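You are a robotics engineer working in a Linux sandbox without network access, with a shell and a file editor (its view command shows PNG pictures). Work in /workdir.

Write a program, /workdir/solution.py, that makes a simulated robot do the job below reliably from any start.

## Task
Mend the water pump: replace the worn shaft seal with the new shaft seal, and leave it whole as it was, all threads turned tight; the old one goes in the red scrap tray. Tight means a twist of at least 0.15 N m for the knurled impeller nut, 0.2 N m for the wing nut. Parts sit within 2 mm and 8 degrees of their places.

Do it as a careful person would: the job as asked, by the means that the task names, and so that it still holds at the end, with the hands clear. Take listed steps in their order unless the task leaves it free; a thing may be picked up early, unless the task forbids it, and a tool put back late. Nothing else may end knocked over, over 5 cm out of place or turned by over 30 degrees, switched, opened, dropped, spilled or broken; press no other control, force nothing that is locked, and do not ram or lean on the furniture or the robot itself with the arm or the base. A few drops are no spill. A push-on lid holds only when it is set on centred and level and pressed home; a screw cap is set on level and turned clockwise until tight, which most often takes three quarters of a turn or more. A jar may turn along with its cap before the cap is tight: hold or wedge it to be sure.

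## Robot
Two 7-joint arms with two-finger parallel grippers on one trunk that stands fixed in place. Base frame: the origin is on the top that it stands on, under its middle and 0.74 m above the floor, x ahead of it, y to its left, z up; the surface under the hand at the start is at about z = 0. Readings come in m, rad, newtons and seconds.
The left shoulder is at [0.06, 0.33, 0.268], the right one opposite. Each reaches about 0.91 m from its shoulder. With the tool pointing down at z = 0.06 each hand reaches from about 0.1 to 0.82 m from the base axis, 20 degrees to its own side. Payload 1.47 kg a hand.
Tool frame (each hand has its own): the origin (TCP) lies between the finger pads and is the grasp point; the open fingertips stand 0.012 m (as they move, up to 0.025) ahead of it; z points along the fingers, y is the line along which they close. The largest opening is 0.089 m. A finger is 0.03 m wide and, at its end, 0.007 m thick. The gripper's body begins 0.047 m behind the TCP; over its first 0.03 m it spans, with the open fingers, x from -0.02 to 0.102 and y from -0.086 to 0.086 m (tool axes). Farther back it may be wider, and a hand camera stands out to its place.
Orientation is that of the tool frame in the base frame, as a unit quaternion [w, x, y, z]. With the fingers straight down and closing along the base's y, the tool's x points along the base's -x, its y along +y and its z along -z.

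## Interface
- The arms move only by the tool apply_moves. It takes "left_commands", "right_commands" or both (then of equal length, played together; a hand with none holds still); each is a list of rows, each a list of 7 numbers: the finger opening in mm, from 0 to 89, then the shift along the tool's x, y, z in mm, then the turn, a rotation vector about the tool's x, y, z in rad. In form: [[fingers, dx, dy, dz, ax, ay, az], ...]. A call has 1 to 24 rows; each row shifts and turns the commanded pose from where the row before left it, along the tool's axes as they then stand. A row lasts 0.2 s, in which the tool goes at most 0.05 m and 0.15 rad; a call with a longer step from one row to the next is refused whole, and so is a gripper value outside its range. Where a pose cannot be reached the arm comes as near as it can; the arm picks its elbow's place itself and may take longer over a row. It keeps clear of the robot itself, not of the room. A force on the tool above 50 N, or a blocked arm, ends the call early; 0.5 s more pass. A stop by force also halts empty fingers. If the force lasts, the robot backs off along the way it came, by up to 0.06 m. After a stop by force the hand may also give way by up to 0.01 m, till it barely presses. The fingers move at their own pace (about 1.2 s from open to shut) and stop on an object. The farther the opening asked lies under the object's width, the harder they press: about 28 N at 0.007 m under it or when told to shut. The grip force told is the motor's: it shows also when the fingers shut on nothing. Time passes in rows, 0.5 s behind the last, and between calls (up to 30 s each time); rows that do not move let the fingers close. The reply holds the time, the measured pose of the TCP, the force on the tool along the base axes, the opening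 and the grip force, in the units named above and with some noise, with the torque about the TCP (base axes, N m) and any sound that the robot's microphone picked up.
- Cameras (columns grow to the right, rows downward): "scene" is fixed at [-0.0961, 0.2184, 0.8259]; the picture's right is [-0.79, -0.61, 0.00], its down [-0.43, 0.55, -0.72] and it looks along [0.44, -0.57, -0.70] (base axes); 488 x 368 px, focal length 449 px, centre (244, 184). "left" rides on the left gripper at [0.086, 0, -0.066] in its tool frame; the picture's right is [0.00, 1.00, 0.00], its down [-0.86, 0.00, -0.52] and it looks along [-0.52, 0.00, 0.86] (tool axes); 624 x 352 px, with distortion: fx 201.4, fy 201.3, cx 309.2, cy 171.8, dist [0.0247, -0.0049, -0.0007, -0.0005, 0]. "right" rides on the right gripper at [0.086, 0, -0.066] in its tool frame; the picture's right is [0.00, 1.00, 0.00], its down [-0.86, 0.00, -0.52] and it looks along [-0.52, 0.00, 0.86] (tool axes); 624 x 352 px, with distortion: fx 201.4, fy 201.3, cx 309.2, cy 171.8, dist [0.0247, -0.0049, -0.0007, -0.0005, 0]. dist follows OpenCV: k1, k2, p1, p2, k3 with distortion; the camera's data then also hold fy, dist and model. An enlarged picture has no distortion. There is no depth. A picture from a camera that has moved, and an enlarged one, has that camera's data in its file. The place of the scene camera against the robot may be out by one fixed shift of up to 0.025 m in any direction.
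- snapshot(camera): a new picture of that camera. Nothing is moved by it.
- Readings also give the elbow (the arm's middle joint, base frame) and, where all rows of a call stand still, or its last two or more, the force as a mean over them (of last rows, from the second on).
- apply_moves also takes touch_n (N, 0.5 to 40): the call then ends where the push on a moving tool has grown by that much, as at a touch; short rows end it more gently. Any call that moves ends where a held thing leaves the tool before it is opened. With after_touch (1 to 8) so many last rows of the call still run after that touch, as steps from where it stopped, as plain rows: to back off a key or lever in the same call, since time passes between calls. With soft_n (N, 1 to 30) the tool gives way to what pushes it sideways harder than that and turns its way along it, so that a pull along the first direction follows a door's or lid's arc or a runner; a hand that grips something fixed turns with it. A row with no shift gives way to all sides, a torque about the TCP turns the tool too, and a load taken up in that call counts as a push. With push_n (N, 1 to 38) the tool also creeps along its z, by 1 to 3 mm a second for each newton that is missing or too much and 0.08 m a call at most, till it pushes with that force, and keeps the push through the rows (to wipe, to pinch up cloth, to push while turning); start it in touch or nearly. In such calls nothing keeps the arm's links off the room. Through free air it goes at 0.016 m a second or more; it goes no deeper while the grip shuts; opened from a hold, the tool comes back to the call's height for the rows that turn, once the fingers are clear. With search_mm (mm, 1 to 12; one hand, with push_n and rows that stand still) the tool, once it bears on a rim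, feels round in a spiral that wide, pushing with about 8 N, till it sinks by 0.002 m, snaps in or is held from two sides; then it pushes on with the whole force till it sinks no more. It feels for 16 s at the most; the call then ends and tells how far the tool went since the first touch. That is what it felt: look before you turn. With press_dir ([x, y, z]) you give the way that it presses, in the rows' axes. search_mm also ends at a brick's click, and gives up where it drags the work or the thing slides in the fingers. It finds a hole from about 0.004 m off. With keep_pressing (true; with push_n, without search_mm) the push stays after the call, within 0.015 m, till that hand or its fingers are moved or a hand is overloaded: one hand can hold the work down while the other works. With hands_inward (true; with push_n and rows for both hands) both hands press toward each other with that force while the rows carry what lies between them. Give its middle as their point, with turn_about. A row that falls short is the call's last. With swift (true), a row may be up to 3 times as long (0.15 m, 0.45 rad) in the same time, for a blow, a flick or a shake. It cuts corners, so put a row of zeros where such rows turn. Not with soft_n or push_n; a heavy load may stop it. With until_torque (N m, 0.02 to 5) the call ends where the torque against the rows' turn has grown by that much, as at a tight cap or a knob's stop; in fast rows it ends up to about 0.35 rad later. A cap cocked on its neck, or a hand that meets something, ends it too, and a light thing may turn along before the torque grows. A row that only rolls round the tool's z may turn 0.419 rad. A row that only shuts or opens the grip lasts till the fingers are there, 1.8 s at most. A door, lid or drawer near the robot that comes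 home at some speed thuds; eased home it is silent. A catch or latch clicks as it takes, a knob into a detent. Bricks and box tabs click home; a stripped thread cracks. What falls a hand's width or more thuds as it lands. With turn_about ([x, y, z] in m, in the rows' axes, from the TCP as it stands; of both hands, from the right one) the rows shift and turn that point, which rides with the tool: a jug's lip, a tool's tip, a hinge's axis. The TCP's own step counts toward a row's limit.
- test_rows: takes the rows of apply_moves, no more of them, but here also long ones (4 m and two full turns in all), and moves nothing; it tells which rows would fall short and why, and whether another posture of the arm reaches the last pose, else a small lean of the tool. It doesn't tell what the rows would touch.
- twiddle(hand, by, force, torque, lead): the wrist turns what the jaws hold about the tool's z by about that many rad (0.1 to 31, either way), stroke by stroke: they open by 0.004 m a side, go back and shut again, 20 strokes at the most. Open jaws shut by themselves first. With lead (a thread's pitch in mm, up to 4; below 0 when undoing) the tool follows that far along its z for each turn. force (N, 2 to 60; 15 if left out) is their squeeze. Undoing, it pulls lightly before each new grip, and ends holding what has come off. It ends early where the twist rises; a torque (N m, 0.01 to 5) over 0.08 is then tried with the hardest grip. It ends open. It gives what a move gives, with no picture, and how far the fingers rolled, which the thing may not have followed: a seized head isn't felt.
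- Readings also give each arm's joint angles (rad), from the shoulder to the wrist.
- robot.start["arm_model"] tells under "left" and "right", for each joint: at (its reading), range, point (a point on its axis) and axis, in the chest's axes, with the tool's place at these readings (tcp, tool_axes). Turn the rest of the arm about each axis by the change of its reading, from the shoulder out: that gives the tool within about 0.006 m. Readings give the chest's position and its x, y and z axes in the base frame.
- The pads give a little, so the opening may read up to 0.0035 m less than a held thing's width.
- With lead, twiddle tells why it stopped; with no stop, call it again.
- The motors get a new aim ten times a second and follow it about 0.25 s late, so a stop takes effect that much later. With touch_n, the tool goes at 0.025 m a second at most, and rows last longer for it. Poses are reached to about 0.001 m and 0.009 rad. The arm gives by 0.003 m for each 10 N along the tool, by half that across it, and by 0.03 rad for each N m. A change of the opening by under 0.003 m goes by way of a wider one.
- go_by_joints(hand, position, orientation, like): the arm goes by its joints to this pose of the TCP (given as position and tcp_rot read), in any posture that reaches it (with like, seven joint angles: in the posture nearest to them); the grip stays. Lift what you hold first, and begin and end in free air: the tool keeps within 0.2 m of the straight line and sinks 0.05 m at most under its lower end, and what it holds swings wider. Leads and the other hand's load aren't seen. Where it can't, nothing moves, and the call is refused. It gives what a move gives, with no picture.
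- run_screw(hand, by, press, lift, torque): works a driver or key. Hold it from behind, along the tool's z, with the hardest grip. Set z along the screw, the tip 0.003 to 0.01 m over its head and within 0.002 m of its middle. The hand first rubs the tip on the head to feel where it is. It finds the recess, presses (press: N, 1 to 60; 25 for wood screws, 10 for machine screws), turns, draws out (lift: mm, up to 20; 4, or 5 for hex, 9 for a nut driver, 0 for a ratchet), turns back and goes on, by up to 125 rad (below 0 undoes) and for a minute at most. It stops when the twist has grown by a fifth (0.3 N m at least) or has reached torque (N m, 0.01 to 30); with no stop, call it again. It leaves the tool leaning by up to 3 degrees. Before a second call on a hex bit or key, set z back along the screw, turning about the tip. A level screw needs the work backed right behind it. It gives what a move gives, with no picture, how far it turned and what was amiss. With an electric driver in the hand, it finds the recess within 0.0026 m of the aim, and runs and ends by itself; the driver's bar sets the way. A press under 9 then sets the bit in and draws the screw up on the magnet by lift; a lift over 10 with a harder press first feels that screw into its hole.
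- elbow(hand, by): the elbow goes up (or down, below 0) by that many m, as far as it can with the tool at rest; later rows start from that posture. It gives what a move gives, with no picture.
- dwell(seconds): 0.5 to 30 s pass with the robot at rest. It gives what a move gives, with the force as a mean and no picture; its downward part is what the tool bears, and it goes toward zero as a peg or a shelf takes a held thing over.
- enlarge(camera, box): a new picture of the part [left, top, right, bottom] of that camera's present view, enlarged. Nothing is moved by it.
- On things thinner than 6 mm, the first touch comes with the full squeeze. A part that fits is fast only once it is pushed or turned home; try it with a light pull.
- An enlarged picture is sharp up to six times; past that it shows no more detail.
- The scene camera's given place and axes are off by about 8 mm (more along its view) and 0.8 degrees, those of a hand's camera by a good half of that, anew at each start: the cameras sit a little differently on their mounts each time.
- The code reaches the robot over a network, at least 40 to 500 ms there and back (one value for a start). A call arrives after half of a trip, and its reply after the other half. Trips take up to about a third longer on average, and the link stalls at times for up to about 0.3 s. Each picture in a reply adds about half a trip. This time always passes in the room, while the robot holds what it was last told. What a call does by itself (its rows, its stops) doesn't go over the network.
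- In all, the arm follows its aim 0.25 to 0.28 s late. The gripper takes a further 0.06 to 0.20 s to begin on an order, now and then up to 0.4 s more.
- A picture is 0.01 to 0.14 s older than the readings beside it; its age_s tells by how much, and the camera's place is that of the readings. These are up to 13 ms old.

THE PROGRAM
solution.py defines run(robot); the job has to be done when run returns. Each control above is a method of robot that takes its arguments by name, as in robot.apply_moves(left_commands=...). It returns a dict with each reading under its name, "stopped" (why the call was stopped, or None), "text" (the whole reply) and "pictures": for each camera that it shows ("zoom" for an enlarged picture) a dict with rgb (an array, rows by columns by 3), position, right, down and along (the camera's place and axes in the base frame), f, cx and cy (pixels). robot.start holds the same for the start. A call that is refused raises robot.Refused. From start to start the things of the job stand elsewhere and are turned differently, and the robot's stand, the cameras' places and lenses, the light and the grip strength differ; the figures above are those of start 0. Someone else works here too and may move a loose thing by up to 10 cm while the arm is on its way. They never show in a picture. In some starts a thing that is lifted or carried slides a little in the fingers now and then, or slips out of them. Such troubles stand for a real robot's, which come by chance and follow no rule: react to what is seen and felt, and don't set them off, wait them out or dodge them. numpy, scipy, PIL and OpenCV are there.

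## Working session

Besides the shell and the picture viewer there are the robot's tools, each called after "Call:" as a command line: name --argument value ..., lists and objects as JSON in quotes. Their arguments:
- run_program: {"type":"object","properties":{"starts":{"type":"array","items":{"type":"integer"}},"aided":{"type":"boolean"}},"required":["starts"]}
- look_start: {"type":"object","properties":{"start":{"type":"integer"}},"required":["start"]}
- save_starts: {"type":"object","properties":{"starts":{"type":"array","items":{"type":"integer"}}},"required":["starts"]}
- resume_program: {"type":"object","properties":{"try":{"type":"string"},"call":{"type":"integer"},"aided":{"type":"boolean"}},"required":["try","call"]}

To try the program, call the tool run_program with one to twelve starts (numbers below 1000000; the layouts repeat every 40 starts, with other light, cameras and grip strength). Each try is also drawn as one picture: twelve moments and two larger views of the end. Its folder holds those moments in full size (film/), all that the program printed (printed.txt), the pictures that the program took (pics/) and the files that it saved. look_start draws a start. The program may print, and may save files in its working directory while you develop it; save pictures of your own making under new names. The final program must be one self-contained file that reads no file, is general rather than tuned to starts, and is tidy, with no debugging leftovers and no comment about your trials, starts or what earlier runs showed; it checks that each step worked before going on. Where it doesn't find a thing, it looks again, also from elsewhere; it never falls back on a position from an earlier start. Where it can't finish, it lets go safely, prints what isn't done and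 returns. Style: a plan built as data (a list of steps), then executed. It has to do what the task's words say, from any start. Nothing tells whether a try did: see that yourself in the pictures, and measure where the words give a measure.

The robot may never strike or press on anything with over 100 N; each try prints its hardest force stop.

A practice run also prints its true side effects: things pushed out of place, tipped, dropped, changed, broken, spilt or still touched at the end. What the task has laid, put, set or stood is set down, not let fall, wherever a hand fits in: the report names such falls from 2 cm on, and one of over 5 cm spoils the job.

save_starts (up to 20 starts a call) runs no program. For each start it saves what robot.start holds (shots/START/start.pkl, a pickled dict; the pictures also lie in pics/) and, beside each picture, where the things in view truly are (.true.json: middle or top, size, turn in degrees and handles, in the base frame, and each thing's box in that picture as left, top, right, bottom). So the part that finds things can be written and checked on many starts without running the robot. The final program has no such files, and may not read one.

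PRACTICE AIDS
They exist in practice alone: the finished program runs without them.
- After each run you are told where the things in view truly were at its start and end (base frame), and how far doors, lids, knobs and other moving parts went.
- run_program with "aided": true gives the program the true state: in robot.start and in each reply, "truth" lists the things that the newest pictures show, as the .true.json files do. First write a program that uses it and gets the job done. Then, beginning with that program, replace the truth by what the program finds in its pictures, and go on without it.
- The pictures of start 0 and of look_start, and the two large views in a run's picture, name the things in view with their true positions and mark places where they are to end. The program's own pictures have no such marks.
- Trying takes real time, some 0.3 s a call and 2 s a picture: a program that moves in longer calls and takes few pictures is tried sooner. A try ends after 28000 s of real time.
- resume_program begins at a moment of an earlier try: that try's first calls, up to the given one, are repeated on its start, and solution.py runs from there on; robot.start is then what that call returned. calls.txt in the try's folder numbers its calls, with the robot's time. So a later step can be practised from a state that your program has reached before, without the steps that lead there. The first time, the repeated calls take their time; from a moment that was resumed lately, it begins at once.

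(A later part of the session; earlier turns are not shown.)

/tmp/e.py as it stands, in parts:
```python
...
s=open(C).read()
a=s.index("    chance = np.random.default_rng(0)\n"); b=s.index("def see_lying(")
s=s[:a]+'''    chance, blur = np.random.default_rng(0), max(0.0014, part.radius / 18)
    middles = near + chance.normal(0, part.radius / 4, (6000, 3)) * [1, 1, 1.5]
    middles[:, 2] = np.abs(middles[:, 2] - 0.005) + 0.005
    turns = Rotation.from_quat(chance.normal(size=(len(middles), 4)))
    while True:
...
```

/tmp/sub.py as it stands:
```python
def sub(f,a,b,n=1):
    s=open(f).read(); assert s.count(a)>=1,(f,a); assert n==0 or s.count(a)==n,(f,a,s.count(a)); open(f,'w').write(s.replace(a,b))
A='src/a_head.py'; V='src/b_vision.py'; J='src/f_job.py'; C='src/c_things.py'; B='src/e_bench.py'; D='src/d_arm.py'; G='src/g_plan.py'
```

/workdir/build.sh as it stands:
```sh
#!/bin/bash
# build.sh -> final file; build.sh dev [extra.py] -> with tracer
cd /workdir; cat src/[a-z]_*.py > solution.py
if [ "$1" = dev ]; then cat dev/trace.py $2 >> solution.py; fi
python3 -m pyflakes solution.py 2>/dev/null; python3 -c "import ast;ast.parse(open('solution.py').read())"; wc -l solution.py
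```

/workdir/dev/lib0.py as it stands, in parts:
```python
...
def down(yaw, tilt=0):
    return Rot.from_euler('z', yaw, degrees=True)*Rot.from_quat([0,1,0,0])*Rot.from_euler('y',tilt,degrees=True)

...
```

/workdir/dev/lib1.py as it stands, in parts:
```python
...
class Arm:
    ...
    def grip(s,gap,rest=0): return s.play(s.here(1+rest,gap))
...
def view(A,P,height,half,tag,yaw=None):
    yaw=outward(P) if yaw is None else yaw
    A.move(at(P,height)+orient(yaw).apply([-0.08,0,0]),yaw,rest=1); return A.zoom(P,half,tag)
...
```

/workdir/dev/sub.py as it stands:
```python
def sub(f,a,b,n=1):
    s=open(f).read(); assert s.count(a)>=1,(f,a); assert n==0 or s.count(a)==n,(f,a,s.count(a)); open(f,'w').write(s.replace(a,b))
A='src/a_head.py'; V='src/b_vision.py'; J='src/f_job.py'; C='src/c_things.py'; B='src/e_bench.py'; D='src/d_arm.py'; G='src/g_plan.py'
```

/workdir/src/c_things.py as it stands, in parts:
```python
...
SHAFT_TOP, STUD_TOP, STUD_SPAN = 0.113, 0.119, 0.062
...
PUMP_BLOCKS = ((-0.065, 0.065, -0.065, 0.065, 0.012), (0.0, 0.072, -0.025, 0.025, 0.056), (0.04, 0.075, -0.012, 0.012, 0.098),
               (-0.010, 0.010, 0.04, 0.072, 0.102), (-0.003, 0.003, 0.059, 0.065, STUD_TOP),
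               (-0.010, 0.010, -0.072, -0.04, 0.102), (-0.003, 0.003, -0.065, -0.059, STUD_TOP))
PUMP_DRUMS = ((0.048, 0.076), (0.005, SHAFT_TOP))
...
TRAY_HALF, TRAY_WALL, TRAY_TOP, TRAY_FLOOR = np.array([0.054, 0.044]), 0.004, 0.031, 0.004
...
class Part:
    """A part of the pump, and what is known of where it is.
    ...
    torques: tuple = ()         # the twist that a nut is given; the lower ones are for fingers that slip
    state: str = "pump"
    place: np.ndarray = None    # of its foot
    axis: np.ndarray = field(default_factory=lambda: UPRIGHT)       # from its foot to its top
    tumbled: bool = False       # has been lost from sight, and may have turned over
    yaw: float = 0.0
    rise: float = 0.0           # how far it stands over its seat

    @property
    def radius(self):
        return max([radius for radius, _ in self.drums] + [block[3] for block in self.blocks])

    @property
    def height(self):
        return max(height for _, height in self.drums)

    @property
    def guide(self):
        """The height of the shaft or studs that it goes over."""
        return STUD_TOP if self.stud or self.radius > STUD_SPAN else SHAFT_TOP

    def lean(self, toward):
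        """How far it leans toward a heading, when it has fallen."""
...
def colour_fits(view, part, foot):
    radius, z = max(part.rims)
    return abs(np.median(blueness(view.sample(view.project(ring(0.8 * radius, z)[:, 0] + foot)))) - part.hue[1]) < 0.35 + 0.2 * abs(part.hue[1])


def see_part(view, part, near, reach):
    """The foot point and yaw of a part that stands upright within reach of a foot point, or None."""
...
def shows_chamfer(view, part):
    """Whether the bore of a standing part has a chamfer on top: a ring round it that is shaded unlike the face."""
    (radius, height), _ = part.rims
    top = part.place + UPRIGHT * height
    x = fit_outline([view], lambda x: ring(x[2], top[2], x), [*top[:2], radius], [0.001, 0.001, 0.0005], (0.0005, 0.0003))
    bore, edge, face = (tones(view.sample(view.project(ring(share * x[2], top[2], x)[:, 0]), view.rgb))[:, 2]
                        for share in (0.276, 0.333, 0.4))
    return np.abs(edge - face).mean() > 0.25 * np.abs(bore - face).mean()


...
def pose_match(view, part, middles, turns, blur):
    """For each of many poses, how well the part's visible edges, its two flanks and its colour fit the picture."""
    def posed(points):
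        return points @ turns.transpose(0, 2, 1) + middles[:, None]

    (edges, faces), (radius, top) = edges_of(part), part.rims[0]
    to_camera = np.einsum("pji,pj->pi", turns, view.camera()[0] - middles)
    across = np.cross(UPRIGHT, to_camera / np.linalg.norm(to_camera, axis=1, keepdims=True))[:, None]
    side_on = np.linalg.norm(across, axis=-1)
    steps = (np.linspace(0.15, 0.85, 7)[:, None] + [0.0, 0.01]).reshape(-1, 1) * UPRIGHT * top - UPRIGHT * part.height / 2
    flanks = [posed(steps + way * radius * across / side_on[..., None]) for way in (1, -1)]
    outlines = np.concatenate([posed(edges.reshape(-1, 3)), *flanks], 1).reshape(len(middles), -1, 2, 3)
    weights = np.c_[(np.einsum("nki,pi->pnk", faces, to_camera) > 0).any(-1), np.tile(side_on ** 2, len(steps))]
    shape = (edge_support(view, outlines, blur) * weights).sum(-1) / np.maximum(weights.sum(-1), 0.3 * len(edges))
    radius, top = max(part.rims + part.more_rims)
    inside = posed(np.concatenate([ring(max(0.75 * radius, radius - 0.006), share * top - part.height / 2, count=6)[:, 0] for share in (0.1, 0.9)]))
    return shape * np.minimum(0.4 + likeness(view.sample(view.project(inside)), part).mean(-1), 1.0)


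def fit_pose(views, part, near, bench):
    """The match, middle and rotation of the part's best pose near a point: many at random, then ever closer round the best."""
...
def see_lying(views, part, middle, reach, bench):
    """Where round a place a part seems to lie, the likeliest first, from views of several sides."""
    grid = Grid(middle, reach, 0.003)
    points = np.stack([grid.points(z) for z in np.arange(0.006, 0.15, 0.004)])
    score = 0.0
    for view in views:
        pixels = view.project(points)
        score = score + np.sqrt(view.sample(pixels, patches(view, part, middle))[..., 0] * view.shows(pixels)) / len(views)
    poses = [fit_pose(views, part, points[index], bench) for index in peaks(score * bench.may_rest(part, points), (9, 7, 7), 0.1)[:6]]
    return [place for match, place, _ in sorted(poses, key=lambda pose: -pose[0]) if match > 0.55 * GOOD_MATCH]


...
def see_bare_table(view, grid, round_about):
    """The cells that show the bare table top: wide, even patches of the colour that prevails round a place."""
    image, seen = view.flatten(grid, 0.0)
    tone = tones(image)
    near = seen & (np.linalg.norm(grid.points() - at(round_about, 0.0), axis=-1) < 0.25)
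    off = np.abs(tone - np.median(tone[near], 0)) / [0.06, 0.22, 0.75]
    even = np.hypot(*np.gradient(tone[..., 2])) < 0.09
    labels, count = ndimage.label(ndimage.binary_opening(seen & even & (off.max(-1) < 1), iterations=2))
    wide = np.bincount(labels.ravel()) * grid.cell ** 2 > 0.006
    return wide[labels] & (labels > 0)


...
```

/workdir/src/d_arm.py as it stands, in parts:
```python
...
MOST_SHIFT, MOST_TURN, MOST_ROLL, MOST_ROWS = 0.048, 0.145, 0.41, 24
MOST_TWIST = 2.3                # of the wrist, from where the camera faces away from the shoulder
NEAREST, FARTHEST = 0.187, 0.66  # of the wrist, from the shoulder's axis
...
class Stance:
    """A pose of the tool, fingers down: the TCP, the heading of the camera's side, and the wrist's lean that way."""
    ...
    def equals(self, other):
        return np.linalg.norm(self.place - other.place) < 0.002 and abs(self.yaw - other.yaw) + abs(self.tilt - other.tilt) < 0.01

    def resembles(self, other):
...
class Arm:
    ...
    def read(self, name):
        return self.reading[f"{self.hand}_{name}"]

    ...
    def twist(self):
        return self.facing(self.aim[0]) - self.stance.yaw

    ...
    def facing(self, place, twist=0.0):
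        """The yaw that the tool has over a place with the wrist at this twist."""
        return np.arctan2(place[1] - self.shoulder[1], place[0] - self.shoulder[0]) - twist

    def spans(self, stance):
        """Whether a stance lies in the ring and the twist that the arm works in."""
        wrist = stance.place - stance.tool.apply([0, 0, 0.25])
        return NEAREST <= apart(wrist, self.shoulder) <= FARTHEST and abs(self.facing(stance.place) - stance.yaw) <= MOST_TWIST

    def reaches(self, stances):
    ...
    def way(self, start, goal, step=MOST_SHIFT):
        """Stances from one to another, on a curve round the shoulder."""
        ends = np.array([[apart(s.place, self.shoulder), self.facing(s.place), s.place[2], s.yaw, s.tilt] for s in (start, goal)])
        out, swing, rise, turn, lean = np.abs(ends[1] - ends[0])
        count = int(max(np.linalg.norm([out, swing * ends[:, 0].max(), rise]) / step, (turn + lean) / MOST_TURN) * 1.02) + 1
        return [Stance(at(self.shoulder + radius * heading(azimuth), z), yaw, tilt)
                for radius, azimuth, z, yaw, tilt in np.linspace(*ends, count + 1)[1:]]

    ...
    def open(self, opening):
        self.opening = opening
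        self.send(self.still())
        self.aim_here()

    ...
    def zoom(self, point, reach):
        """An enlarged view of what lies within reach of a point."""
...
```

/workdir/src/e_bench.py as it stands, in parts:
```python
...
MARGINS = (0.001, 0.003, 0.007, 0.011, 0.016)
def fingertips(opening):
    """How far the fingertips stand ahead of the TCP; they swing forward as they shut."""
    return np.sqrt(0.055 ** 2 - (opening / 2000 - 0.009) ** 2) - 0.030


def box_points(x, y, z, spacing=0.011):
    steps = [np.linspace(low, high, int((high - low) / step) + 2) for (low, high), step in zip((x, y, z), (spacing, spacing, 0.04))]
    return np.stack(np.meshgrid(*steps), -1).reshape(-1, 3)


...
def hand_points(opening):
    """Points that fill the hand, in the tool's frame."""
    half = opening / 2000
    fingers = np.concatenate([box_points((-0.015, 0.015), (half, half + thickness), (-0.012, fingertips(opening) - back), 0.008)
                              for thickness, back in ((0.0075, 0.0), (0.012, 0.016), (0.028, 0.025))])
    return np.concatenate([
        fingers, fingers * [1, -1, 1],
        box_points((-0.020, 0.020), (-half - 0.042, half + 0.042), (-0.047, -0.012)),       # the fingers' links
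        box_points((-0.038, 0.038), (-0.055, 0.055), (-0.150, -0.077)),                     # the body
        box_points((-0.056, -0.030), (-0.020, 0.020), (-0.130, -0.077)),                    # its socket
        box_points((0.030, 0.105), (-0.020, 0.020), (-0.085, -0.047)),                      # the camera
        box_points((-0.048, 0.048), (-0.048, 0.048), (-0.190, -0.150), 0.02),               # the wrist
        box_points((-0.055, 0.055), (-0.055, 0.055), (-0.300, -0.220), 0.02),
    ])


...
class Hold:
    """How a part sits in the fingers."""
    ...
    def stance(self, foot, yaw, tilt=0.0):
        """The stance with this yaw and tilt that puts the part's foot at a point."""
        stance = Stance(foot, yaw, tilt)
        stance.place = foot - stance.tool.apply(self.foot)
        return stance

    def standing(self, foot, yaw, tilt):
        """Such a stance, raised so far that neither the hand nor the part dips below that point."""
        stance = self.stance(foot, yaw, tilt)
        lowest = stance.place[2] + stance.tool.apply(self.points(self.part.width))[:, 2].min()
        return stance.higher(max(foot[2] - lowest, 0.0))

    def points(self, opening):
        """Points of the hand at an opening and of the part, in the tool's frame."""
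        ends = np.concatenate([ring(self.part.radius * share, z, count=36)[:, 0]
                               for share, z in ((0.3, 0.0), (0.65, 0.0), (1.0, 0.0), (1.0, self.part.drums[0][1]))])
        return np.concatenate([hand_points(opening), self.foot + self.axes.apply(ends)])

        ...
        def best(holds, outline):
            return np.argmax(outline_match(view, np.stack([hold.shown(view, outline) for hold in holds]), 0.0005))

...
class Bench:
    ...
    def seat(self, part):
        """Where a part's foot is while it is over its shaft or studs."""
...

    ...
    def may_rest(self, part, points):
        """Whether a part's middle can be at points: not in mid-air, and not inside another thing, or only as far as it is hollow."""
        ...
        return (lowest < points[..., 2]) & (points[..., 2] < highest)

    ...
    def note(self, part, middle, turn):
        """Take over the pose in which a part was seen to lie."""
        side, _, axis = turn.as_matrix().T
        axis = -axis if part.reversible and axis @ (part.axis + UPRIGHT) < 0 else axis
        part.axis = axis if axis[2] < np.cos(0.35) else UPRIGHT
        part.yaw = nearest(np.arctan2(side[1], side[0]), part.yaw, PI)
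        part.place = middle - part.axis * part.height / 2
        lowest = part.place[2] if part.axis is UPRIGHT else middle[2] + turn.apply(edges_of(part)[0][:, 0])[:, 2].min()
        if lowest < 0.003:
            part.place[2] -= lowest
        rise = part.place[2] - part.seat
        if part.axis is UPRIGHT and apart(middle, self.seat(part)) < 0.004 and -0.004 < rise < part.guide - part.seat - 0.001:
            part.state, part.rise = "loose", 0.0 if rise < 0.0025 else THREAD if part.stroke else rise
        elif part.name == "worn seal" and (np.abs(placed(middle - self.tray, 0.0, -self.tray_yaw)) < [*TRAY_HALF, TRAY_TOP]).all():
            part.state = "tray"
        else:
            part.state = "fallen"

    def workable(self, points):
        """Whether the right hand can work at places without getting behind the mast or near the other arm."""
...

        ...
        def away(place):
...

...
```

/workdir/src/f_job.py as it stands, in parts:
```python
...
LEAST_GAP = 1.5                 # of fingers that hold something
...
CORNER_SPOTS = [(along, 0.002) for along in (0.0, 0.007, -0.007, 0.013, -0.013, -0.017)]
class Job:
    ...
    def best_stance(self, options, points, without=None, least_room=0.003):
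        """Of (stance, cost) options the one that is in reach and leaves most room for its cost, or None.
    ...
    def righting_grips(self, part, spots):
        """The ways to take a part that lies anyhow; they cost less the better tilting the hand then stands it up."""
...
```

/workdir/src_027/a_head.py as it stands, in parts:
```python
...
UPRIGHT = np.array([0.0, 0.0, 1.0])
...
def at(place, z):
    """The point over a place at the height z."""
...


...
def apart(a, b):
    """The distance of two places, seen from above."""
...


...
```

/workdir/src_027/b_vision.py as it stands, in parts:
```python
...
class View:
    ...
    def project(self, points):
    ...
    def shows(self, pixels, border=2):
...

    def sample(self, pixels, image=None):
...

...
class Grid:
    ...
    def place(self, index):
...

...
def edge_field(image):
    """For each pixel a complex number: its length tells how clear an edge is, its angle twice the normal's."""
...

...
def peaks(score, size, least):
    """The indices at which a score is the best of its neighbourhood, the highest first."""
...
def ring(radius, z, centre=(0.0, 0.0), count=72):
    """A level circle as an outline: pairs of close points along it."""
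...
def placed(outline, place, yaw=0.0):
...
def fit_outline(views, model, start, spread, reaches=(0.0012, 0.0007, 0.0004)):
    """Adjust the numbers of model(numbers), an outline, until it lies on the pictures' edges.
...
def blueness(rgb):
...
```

```bash
cd /workdir; python3 - <<'E'
exec(open('dev/sub.py').read())
sub(C,'''    return abs(np.median(blueness(view.sample(view.project(ring(0.8 * radius, z)[:, 0] + foot)))) - part.hue[1]) < 0.35 + 0.2 * abs(part.hue[1])
''','''    seen = np.median(blueness(view.sample(view.project(ring(0.8 * radius, z)[:, 0] + foot))))
    return abs(seen - part.hue[1]) < 0.35 + 0.2 * abs(part.hue[1])
''')
sub(C,'''    inside = posed(np.concatenate([ring(max(0.75 * radius, radius - 0.006), share * top - part.height / 2, count=6)[:, 0] for share in (0.1, 0.9)]))
''','''    radius = max(0.75 * radius, radius - 0.006)
    inside = posed(np.concatenate([ring(radius, share * top - part.height / 2, count=6)[:, 0] for share in (0.1, 0.9)]))
''')
sub(C,'''    poses = [fit_pose(views, part, points[index], bench) for index in peaks(score * bench.may_rest(part, points), (9, 7, 7), 0.1)[:6]]
''','''    likely = peaks(score * bench.may_rest(part, points), (9, 7, 7), 0.1)[:6]
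    poses = [fit_pose(views, part, points[index], bench) for index in likely]
''')
sub(D,'''        return np.linalg.norm(self.place - other.place) < 0.002 and abs(self.yaw - other.yaw) + abs(self.tilt - other.tilt) < 0.01
''','''        turn = abs(self.yaw - other.yaw) + abs(self.tilt - other.tilt)
        return np.linalg.norm(self.place - other.place) < 0.002 and turn < 0.01
''')
sub(D,'''        count = int(max(np.linalg.norm([out, swing * ends[:, 0].max(), rise]) / step, (turn + lean) / MOST_TURN) * 1.02) + 1
''','''        length = np.linalg.norm([out, swing * ends[:, 0].max(), rise])
        count = int(max(length / step, (turn + lean) / MOST_TURN) * 1.02) + 1
''')
sub(D,'''        return NEAREST <= apart(wrist, self.shoulder) <= FARTHEST and abs(self.facing(stance.place) - stance.yaw) <= MOST_TWIST
''','''        twist = self.facing(stance.place) - stance.yaw
        return NEAREST <= apart(wrist, self.shoulder) <= FARTHEST and abs(twist) <= MOST_TWIST
''')
E
./build.sh; awk 'length>125{print FILENAME": "FNR": "length": "$0}' src/*.py
```

```text
1747 solution.py
src/b_vision.py: 189: 128:     image = cv2.resize(cv2.GaussianBlur(view.rgb, (0, 0), step), None, fx=1 / step, fy=1 / step, interpolation=cv2.INTER_LINEAR)
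src/c_things.py: 13: 126: PUMP_BLOCKS = ((-0.065, 0.065, -0.065, 0.065, 0.012), (0.0, 0.072, -0.025, 0.025, 0.056), (0.04, 0.075, -0.012, 0.012, 0.098),
src/c_things.py: 121: 127:         Part("knurled nut", hue=(0.0, 0.0), rims=((0.0106, 0.012), (0.0034, 0.012)), under_rims=((0.0106, 0.0), (0.0034, 0.0)),
src/c_things.py: 124: 127:         Part("impeller", hue=(0.34, -1.13), rims=((0.01095, 0.016), (0.0053, 0.016)), under_rims=((0.033, 0.0), (0.0053, 0.0)),
src/c_things.py: 245: 127:     """The match, middle and rotation of the part's best pose near a point: many at random, then ever closer round the best."""
src/c_things.py: 307: 126:             pose = fit_outline([view], lambda x: placed(outline, at(x, 0.0), x[2]), pose, [0.004, 0.004, 0.1], (0.003, 0.002))
src/c_things.py: 362: 127:         return sum(-blueness(view.sample(view.project(spot))).mean() for view in views if view.shows(view.project(spot)).all())
src/d_arm.py: 96: 130:         ends = np.array([[apart(s.place, self.shoulder), self.facing(s.place), s.place[2], s.yaw, s.tilt] for s in (start, goal)])
src/e_bench.py: 15: 132:     steps = [np.linspace(low, high, int((high - low) / step) + 2) for (low, high), step in zip((x, y, z), (spacing, spacing, 0.04))]
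src/e_bench.py: 23: 128:     fingers = np.concatenate([box_points((-0.015, 0.015), (half, half + thickness), (-0.012, fingertips(opening) - back), 0.008)
src/e_bench.py: 187: 133:         """Whether a part's middle can be at points: not in mid-air, and not inside another thing, or only as far as it is hollow."""
src/e_bench.py: 209: 126:         if part.axis is UPRIGHT and apart(middle, self.seat(part)) < 0.004 and -0.004 < rise < part.guide - part.seat - 0.001:
src/e_bench.py: 211: 131:         elif part.name == "worn seal" and (np.abs(placed(middle - self.tray, 0.0, -self.tray_yaw)) < [*TRAY_HALF, TRAY_TOP]).all():
src/e_bench.py: 237: 126:         cost[(spare < 0.005) | (away(own) < NEAREST + 0.04) | (away(own) > FARTHEST - 0.03) | ~self.workable(points)] = np.inf
src/f_job.py: 41: 128:         """The stances to go through: straight there if that is clear, else up, across and down; across without a steep tilt."""
src/f_job.py: 94: 132:         stances = [stance for stance in (Stance(place, arm.facing(place, turn)) for place, turn in places) if arm.spans(stance)][:5]
src/f_job.py: 191: 131:         found = see_part(self.arm.zoom(near + [0, 0, part.height / 2], min(part.radius, 0.045) + reach + 0.006), part, near, reach)
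src/f_job.py: 305: 126:         self.hold = Hold(part, foot, part.yaw - stance.yaw, stance.tilt, square and stance.tilt == 0 and abs(foot[0]) < 0.003)
src/f_job.py: 310: 132:         if self.arm.gap < max(LEAST_GAP, 0.15 * part.width) or (square and abs(self.arm.gap - part.width) > 0.1 * part.width + 1.5):
src/f_job.py: 355: 127:                 yield stance, 6 * upset + abs(tilt) + 150 * abs(along) + 2 * abs(np.sin(2 * turn)) * (part.axis is not UPRIGHT)
src/f_job.py: 378: 129:         elif part.chamfer and part.tumbled and not shows_chamfer(self.arm.zoom(part.place + UPRIGHT * part.height, 0.025), part):
src/f_job.py: 392: 132:             stance = self.best_stance(self.righting_grips(part, CORNER_SPOTS), hand_points(self.arm.opening), least_room=MARGINS[0])
src/f_job.py: 414: 131:         """Stand the held part on a free place, as upright as the hand can turn it, and if possible with room for the next grip."""
src/f_job.py: 440: 136:         options = [(hold.standing(spot + [0, 0, rise], yaw, tilt), 30 * off + 0.3 * abs(arm.facing(spot) - yaw) + 300 * rise + 8 * tilt)
src/f_job.py: 464: 126:         """Shut the fingers on a part that sits on the pump, with the wrist at or near a twist. Tells whether it was there."""
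```

```bash
cd /workdir; python3 - <<'E'
exec(open('dev/sub.py').read())
sub(V,'''    image = cv2.resize(cv2.GaussianBlur(view.rgb, (0, 0), step), None, fx=1 / step, fy=1 / step, interpolation=cv2.INTER_LINEAR)
    edges = edge_field(image)
''','''    edges = edge_field(cv2.resize(cv2.GaussianBlur(view.rgb, (0, 0), step), None, fx=1 / step, fy=1 / step))
''')
sub(C,'''PUMP_BLOCKS = ((-0.065, 0.065, -0.065, 0.065, 0.012), (0.0, 0.072, -0.025, 0.025, 0.056), (0.04, 0.075, -0.012, 0.012, 0.098),
''','''PUMP_BLOCKS = ((-0.065, 0.065, -0.065, 0.065, 0.012),                                           # the base plate
               (0.0, 0.072, -0.025, 0.025, 0.056), (0.04, 0.075, -0.012, 0.012, 0.098),         # the outlet
''')
sub(C,'''(-0.003, 0.003, 0.059, 0.065, STUD_TOP),
''','''(-0.003, 0.003, 0.059, 0.065, STUD_TOP),    # the ears and studs
''')
sub(C,'''        Part("knurled nut", hue=(0.0, 0.0), rims=((0.0106, 0.012), (0.0034, 0.012)), under_rims=((0.0106, 0.0), (0.0034, 0.0)),
             drums=''','''        Part("knurled nut", hue=(0.0, 0.0), rims=((0.0106, 0.012), (0.0034, 0.012)),
             under_rims=((0.0106, 0.0), (0.0034, 0.0)),
             drums=''')
sub(C,'''(0.0053, 0.016)), under_rims=((0.033, 0.0), (0.0053, 0.0)),
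             more_rims=''','''(0.0053, 0.016)),
             under_rims=((0.033, 0.0), (0.0053, 0.0)), more_rims=''')
sub(C,'''"""The match, middle and rotation of the part's best pose near a point: many at random, then ever closer round the best."""''','''"""The match, middle and rotation of the part's best pose near a point.

    Many poses are drawn at random, and then more of them, ever closer round the best.
    """''')
sub(C,'''            pose = fit_outline([view], lambda x: placed(outline, at(x, 0.0), x[2]), pose, [0.004, 0.004, 0.1], (0.003, 0.002))
''','''            pose = fit_outline([view], lambda x: placed(outline, at(x, 0.0), x[2]), pose,
                               [0.004, 0.004, 0.1], (0.003, 0.002))
''')
sub(C,'''        return sum(-blueness(view.sample(view.project(spot))).mean() for view in views if view.shows(view.project(spot)).all())
''','''        showing = [view for view in views if view.shows(view.project(spot)).all()]
        return sum(-blueness(view.sample(view.project(spot))).mean() for view in showing)
''')
sub(D,'''        ends = np.array([[apart(s.place, self.shoulder), self.facing(s.place), s.place[2], s.yaw, s.tilt] for s in (start, goal)])
''','''        ends = np.array([[apart(end.place, self.shoulder), self.facing(end.place), end.place[2], end.yaw, end.tilt]
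                         for end in (start, goal)])
''')
sub(B,'''    steps = [np.linspace(low, high, int((high - low) / step) + 2) for (low, high), step in zip((x, y, z), (spacing, spacing, 0.04))]
''','''    steps = [np.linspace(low, high, int((high - low) / step) + 2)
             for (low, high), step in zip((x, y, z), (spacing, spacing, 0.04))]
''')
sub(B,'''    half = opening / 2000
    fingers = np.concatenate([box_points((-0.015, 0.015), (half, half + thickness), (-0.012, fingertips(opening) - back), 0.008)
''','''    half, tips = opening / 2000, fingertips(opening)
    fingers = np.concatenate([box_points((-0.015, 0.015), (half, half + thickness), (-0.012, tips - back), 0.008)
''')
sub(B,'''"""Whether a part's middle can be at points: not in mid-air, and not inside another thing, or only as far as it is hollow."""''','''"""Whether a part's middle can be at points: not in mid-air, and inside other things only as far as it is hollow."""''')
sub(B,'''        rise = part.place[2] - part.seat
        if part.axis is UPRIGHT and apart(middle, self.seat(part)) < 0.004 and -0.004 < rise < part.guide - part.seat - 0.001:
''','''        rise, in_tray = part.place[2] - part.seat, placed(middle - self.tray, 0.0, -self.tray_yaw)
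        on_guide = apart(middle, self.seat(part)) < 0.004 and -0.004 < rise < part.guide - part.seat - 0.001
        if part.axis is UPRIGHT and on_guide:
''')
sub(B,'''(np.abs(placed(middle - self.tray, 0.0, -self.tray_yaw)) < [*TRAY_HALF, TRAY_TOP]).all()''','''(np.abs(in_tray) < [*TRAY_HALF, TRAY_TOP]).all()''')
sub(B,'''        cost[(spare < 0.005) | (away(own) < NEAREST + 0.04) | (away(own) > FARTHEST - 0.03) | ~self.workable(points)] = np.inf
''','''        in_reach = (NEAREST + 0.04 <= away(own)) & (away(own) <= FARTHEST - 0.03) & self.workable(points)
        cost[(spare < 0.005) | ~in_reach] = np.inf
''')
sub(J,'''"""The stances to go through: straight there if that is clear, else up, across and down; across without a steep tilt."""''','''"""The stances to go through: straight there if that is clear, else up, across (not steeply tilted) and down."""''')
sub(J,'''        stances = [stance for stance in (Stance(place, arm.facing(place, turn)) for place, turn in places) if arm.spans(stance)][:5]
''','''        stances = list(filter(arm.spans, [Stance(place, arm.facing(place, turn)) for place, turn in places]))[:5]
''')
sub(J,'''        found = see_part(self.arm.zoom(near + [0, 0, part.height / 2], min(part.radius, 0.045) + reach + 0.006), part, near, reach)
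''','''        view = self.arm.zoom(near + [0, 0, part.height / 2], min(part.radius, 0.045) + reach + 0.006)
        found = see_part(view, part, near, reach)
''')
sub(J,'''        self.hold = Hold(part, foot, part.yaw - stance.yaw, stance.tilt, square and stance.tilt == 0 and abs(foot[0]) < 0.003)
''','''        square = square and stance.tilt == 0 and abs(foot[0]) < 0.003
        self.hold = Hold(part, foot, part.yaw - stance.yaw, stance.tilt, square)
''')
sub(J,'''        if self.arm.gap < max(LEAST_GAP, 0.15 * part.width) or (square and abs(self.arm.gap - part.width) > 0.1 * part.width + 1.5):
''','''        gap = self.arm.gap
        if gap < max(LEAST_GAP, 0.15 * part.width) or (square and abs(gap - part.width) > 0.1 * part.width + 1.5):
''')
sub(J,'''                yield stance, 6 * upset + abs(tilt) + 150 * abs(along) + 2 * abs(np.sin(2 * turn)) * (part.axis is not UPRIGHT)
''','''                askew = abs(np.sin(2 * turn)) * (part.axis is not UPRIGHT)
                yield stance, 6 * upset + abs(tilt) + 150 * abs(along) + 2 * askew
''')
sub(J,'''        elif part.chamfer and part.tumbled and not shows_chamfer(self.arm.zoom(part.place + UPRIGHT * part.height, 0.025), part):
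            part.state, part.place, part.axis = "fallen", part.place + UPRIGHT * part.height, -UPRIGHT
''','''        elif part.chamfer and part.tumbled and not shows_chamfer(self.arm.zoom(part.top, 0.025), part):
            part.state, part.place, part.axis = "fallen", part.top, -UPRIGHT
''')
sub(C,'''    @property
    def guide(self):
''','''    @property
    def top(self):
        return self.place + self.axis * self.height

    @property
    def guide(self):
''')
sub(C,'''    (radius, height), _ = part.rims
    top = part.place + UPRIGHT * height
''','''    radius, top = part.rims[0][0], part.top
''')
sub(J,'''            stance = self.best_stance(self.righting_grips(part, CORNER_SPOTS), hand_points(self.arm.opening), least_room=MARGINS[0])
''','''            grips = self.righting_grips(part, CORNER_SPOTS)
            stance = self.best_stance(grips, hand_points(self.arm.opening), least_room=MARGINS[0])
''')
sub(J,'''"""Stand the held part on a free place, as upright as the hand can turn it, and if possible with room for the next grip."""''','''"""Stand the held part on a free place, as upright as the hand can turn it, if possible with room for a new grip."""''')
sub(J,'''        options = [(hold.standing(spot + [0, 0, rise], yaw, tilt), 30 * off + 0.3 * abs(arm.facing(spot) - yaw) + 300 * rise + 8 * tilt)
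''','''        options = [(hold.standing(spot + [0, 0, rise], yaw, tilt),
                    30 * off + 0.3 * abs(arm.facing(spot) - yaw) + 300 * rise + 8 * tilt)
''')
sub(J,'''"""Shut the fingers on a part that sits on the pump, with the wrist at or near a twist. Tells whether it was there."""''','''"""Shut the fingers on a part that sits on the pump, with the wrist near a twist. Tells whether it was there."""''')
E
./build.sh; awk 'length>125{print FILENAME": "FNR": "length": "$0}' src/*.py; cat dev/fake.py | head -40; ls dev; python3 -c "
import importlib.util as u
for m in ('pyflakes','pylint','flake8','ruff'): print(m,bool(u.find_spec(m)))"
```

```text
1766 solution.py
import pickle,glob,sys,time,json
for f in sorted(glob.glob('/workdir/src/[a-g]_*.py')): exec(compile(open(f).read(),f,'exec'))
np.set_printoptions(precision=2,suppress=True,linewidth=170)
class R:
    Refused=KeyError
    def __init__(s,n): s.start=pickle.load(open(f'/workdir/shots/{n}/start.pkl','rb'))
    def test_rows(s,**k): return {'text':''}
def layout(n):
    T={}
    for f in glob.glob(f'/workdir/shots/{n}/pics/*.true.json'):
        d=json.load(open(f))
        for t in (d if isinstance(d,list) else d.get('things',d)):
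            if 'centre' in t: T[t['name']]=t
    j=Job(R(n)); b=j.bench
    b.pump=at(T['pump cover']['centre'],0.); b.pump_yaw=0.
    if 'scrap tray' in T: b.tray=at(T['scrap tray']['centre'],0.); b.tray_yaw=np.radians(T['scrap tray']['yaw'])
    if 'leaflet' in T:
        L=T['leaflet']; q=placed(b.grid.points()-at(L['centre'],0.),0.,-np.radians(L['yaw']))
        ins=np.minimum(L['size'][0]/2-abs(q[...,0]),L['size'][1]/2-abs(q[...,1])); b.others=np.clip(3*ins,0,.29)
    return j,T
c1.py
cases.pkl
drops.py
drops2.py
drops3.py
e1.py
e10.py
e11.py
e12.py
e2.py
e3.py
e4.py
e5.py
e6.py
e7.py
e8.py
e9.py
fake.py
inhand.py
ins.py
lib0.py
lib1.py
mkcases.py
off.py
short.sh
slides.py
slips.py
stage.py
startid.pkl
stats.py
sub.py
t1.py
t10.py
t11.py
t12.py
t13.py
t14.py
t15.py
t16.py
t17.py
t18.py
t19.py
t2.py
t20.py
t21.py
t22.py
t3.py
t30.py
t31.py
t4.py
t40.py
t41.py
t42.py
t5.py
t6.py
t7.py
t8.py
t9.py
trace.py
vis0.py
x1.py
pyflakes False
pylint False
flake8 False
ruff False
```

```bash
cd /workdir; cat > dev/lint.py <<'E'
import dis,builtins,ast,re,types
s=open('/workdir/solution.py').read(); g={'__name__':'sol'}; import sys; m=types.ModuleType('sol'); sys.modules['sol']=m; code=compile(s,'solution.py','exec'); exec(code,m.__dict__); g=m.__dict__
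def walk(c):
    for i in dis.get_instructions(c):
        if i.opname=='LOAD_GLOBAL' and i.argval not in g and not hasattr(builtins,i.argval): print('undefined',i.argval,c.co_name)
    loads={i.argval for i in dis.get_instructions(c) if 'LOAD' in i.opname and isinstance(i.argval,str)}|{x for i in dis.get_instructions(c) if 'LOAD' in i.opname and isinstance(i.argval,tuple) for x in i.argval if isinstance(x,str)}
    for v in c.co_varnames:
        if v not in loads and v not in c.co_cellvars and v not in('_','self','.0'): print('unused local',v,c.co_name)
    for k in c.co_consts:
        if hasattr(k,'co_code'): walk(k)
walk(code)
t=ast.parse(s); defs=[n.name for n in ast.walk(t) if isinstance(n,(ast.FunctionDef,ast.ClassDef))]
for n in t.body:
    if isinstance(n,ast.Assign): defs+=[x.id for x in ast.walk(n.targets[0]) if isinstance(x,ast.Name)]
    if isinstance(n,(ast.Import,ast.ImportFrom)): defs+=[a.asname or a.name for a in n.names]
for d in defs:
    if len(re.findall(r'\b'+d+r'\b',s))<2: print('unused',d)
attrs={n.attr for n in ast.walk(t) if isinstance(n,ast.Attribute) and isinstance(n.value,ast.Name) and n.value.id in('self','arm','bench','part','hold','job','Job','nut','stance','view')}
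known=set(defs)|{n.attr for n in ast.walk(t) if isinstance(n,ast.Attribute) and isinstance(n.ctx,ast.Store)}|{n.target.id for n in ast.walk(t) if isinstance(n,ast.AnnAssign)}
print('unknown attrs',attrs-known)
E
python3 dev/lint.py; sed -i 's|python3 -m pyflakes solution.py 2>/dev/null; ||' build.sh; rm -rf src_030; cp -r src src_030
```

```text
unused local count see_bare_table
unknown attrs set()
```

```bash
cd /workdir; python3 - <<'E'
exec(open('dev/sub.py').read())
sub(C,"    labels, count = ndimage.label(ndimage.binary_opening(","    labels, _ = ndimage.label(ndimage.binary_opening(")
E
./build.sh; python3 dev/lint.py; rm -rf src_030; cp -r src src_030
```

```text
1766 solution.py
unknown attrs set()
```

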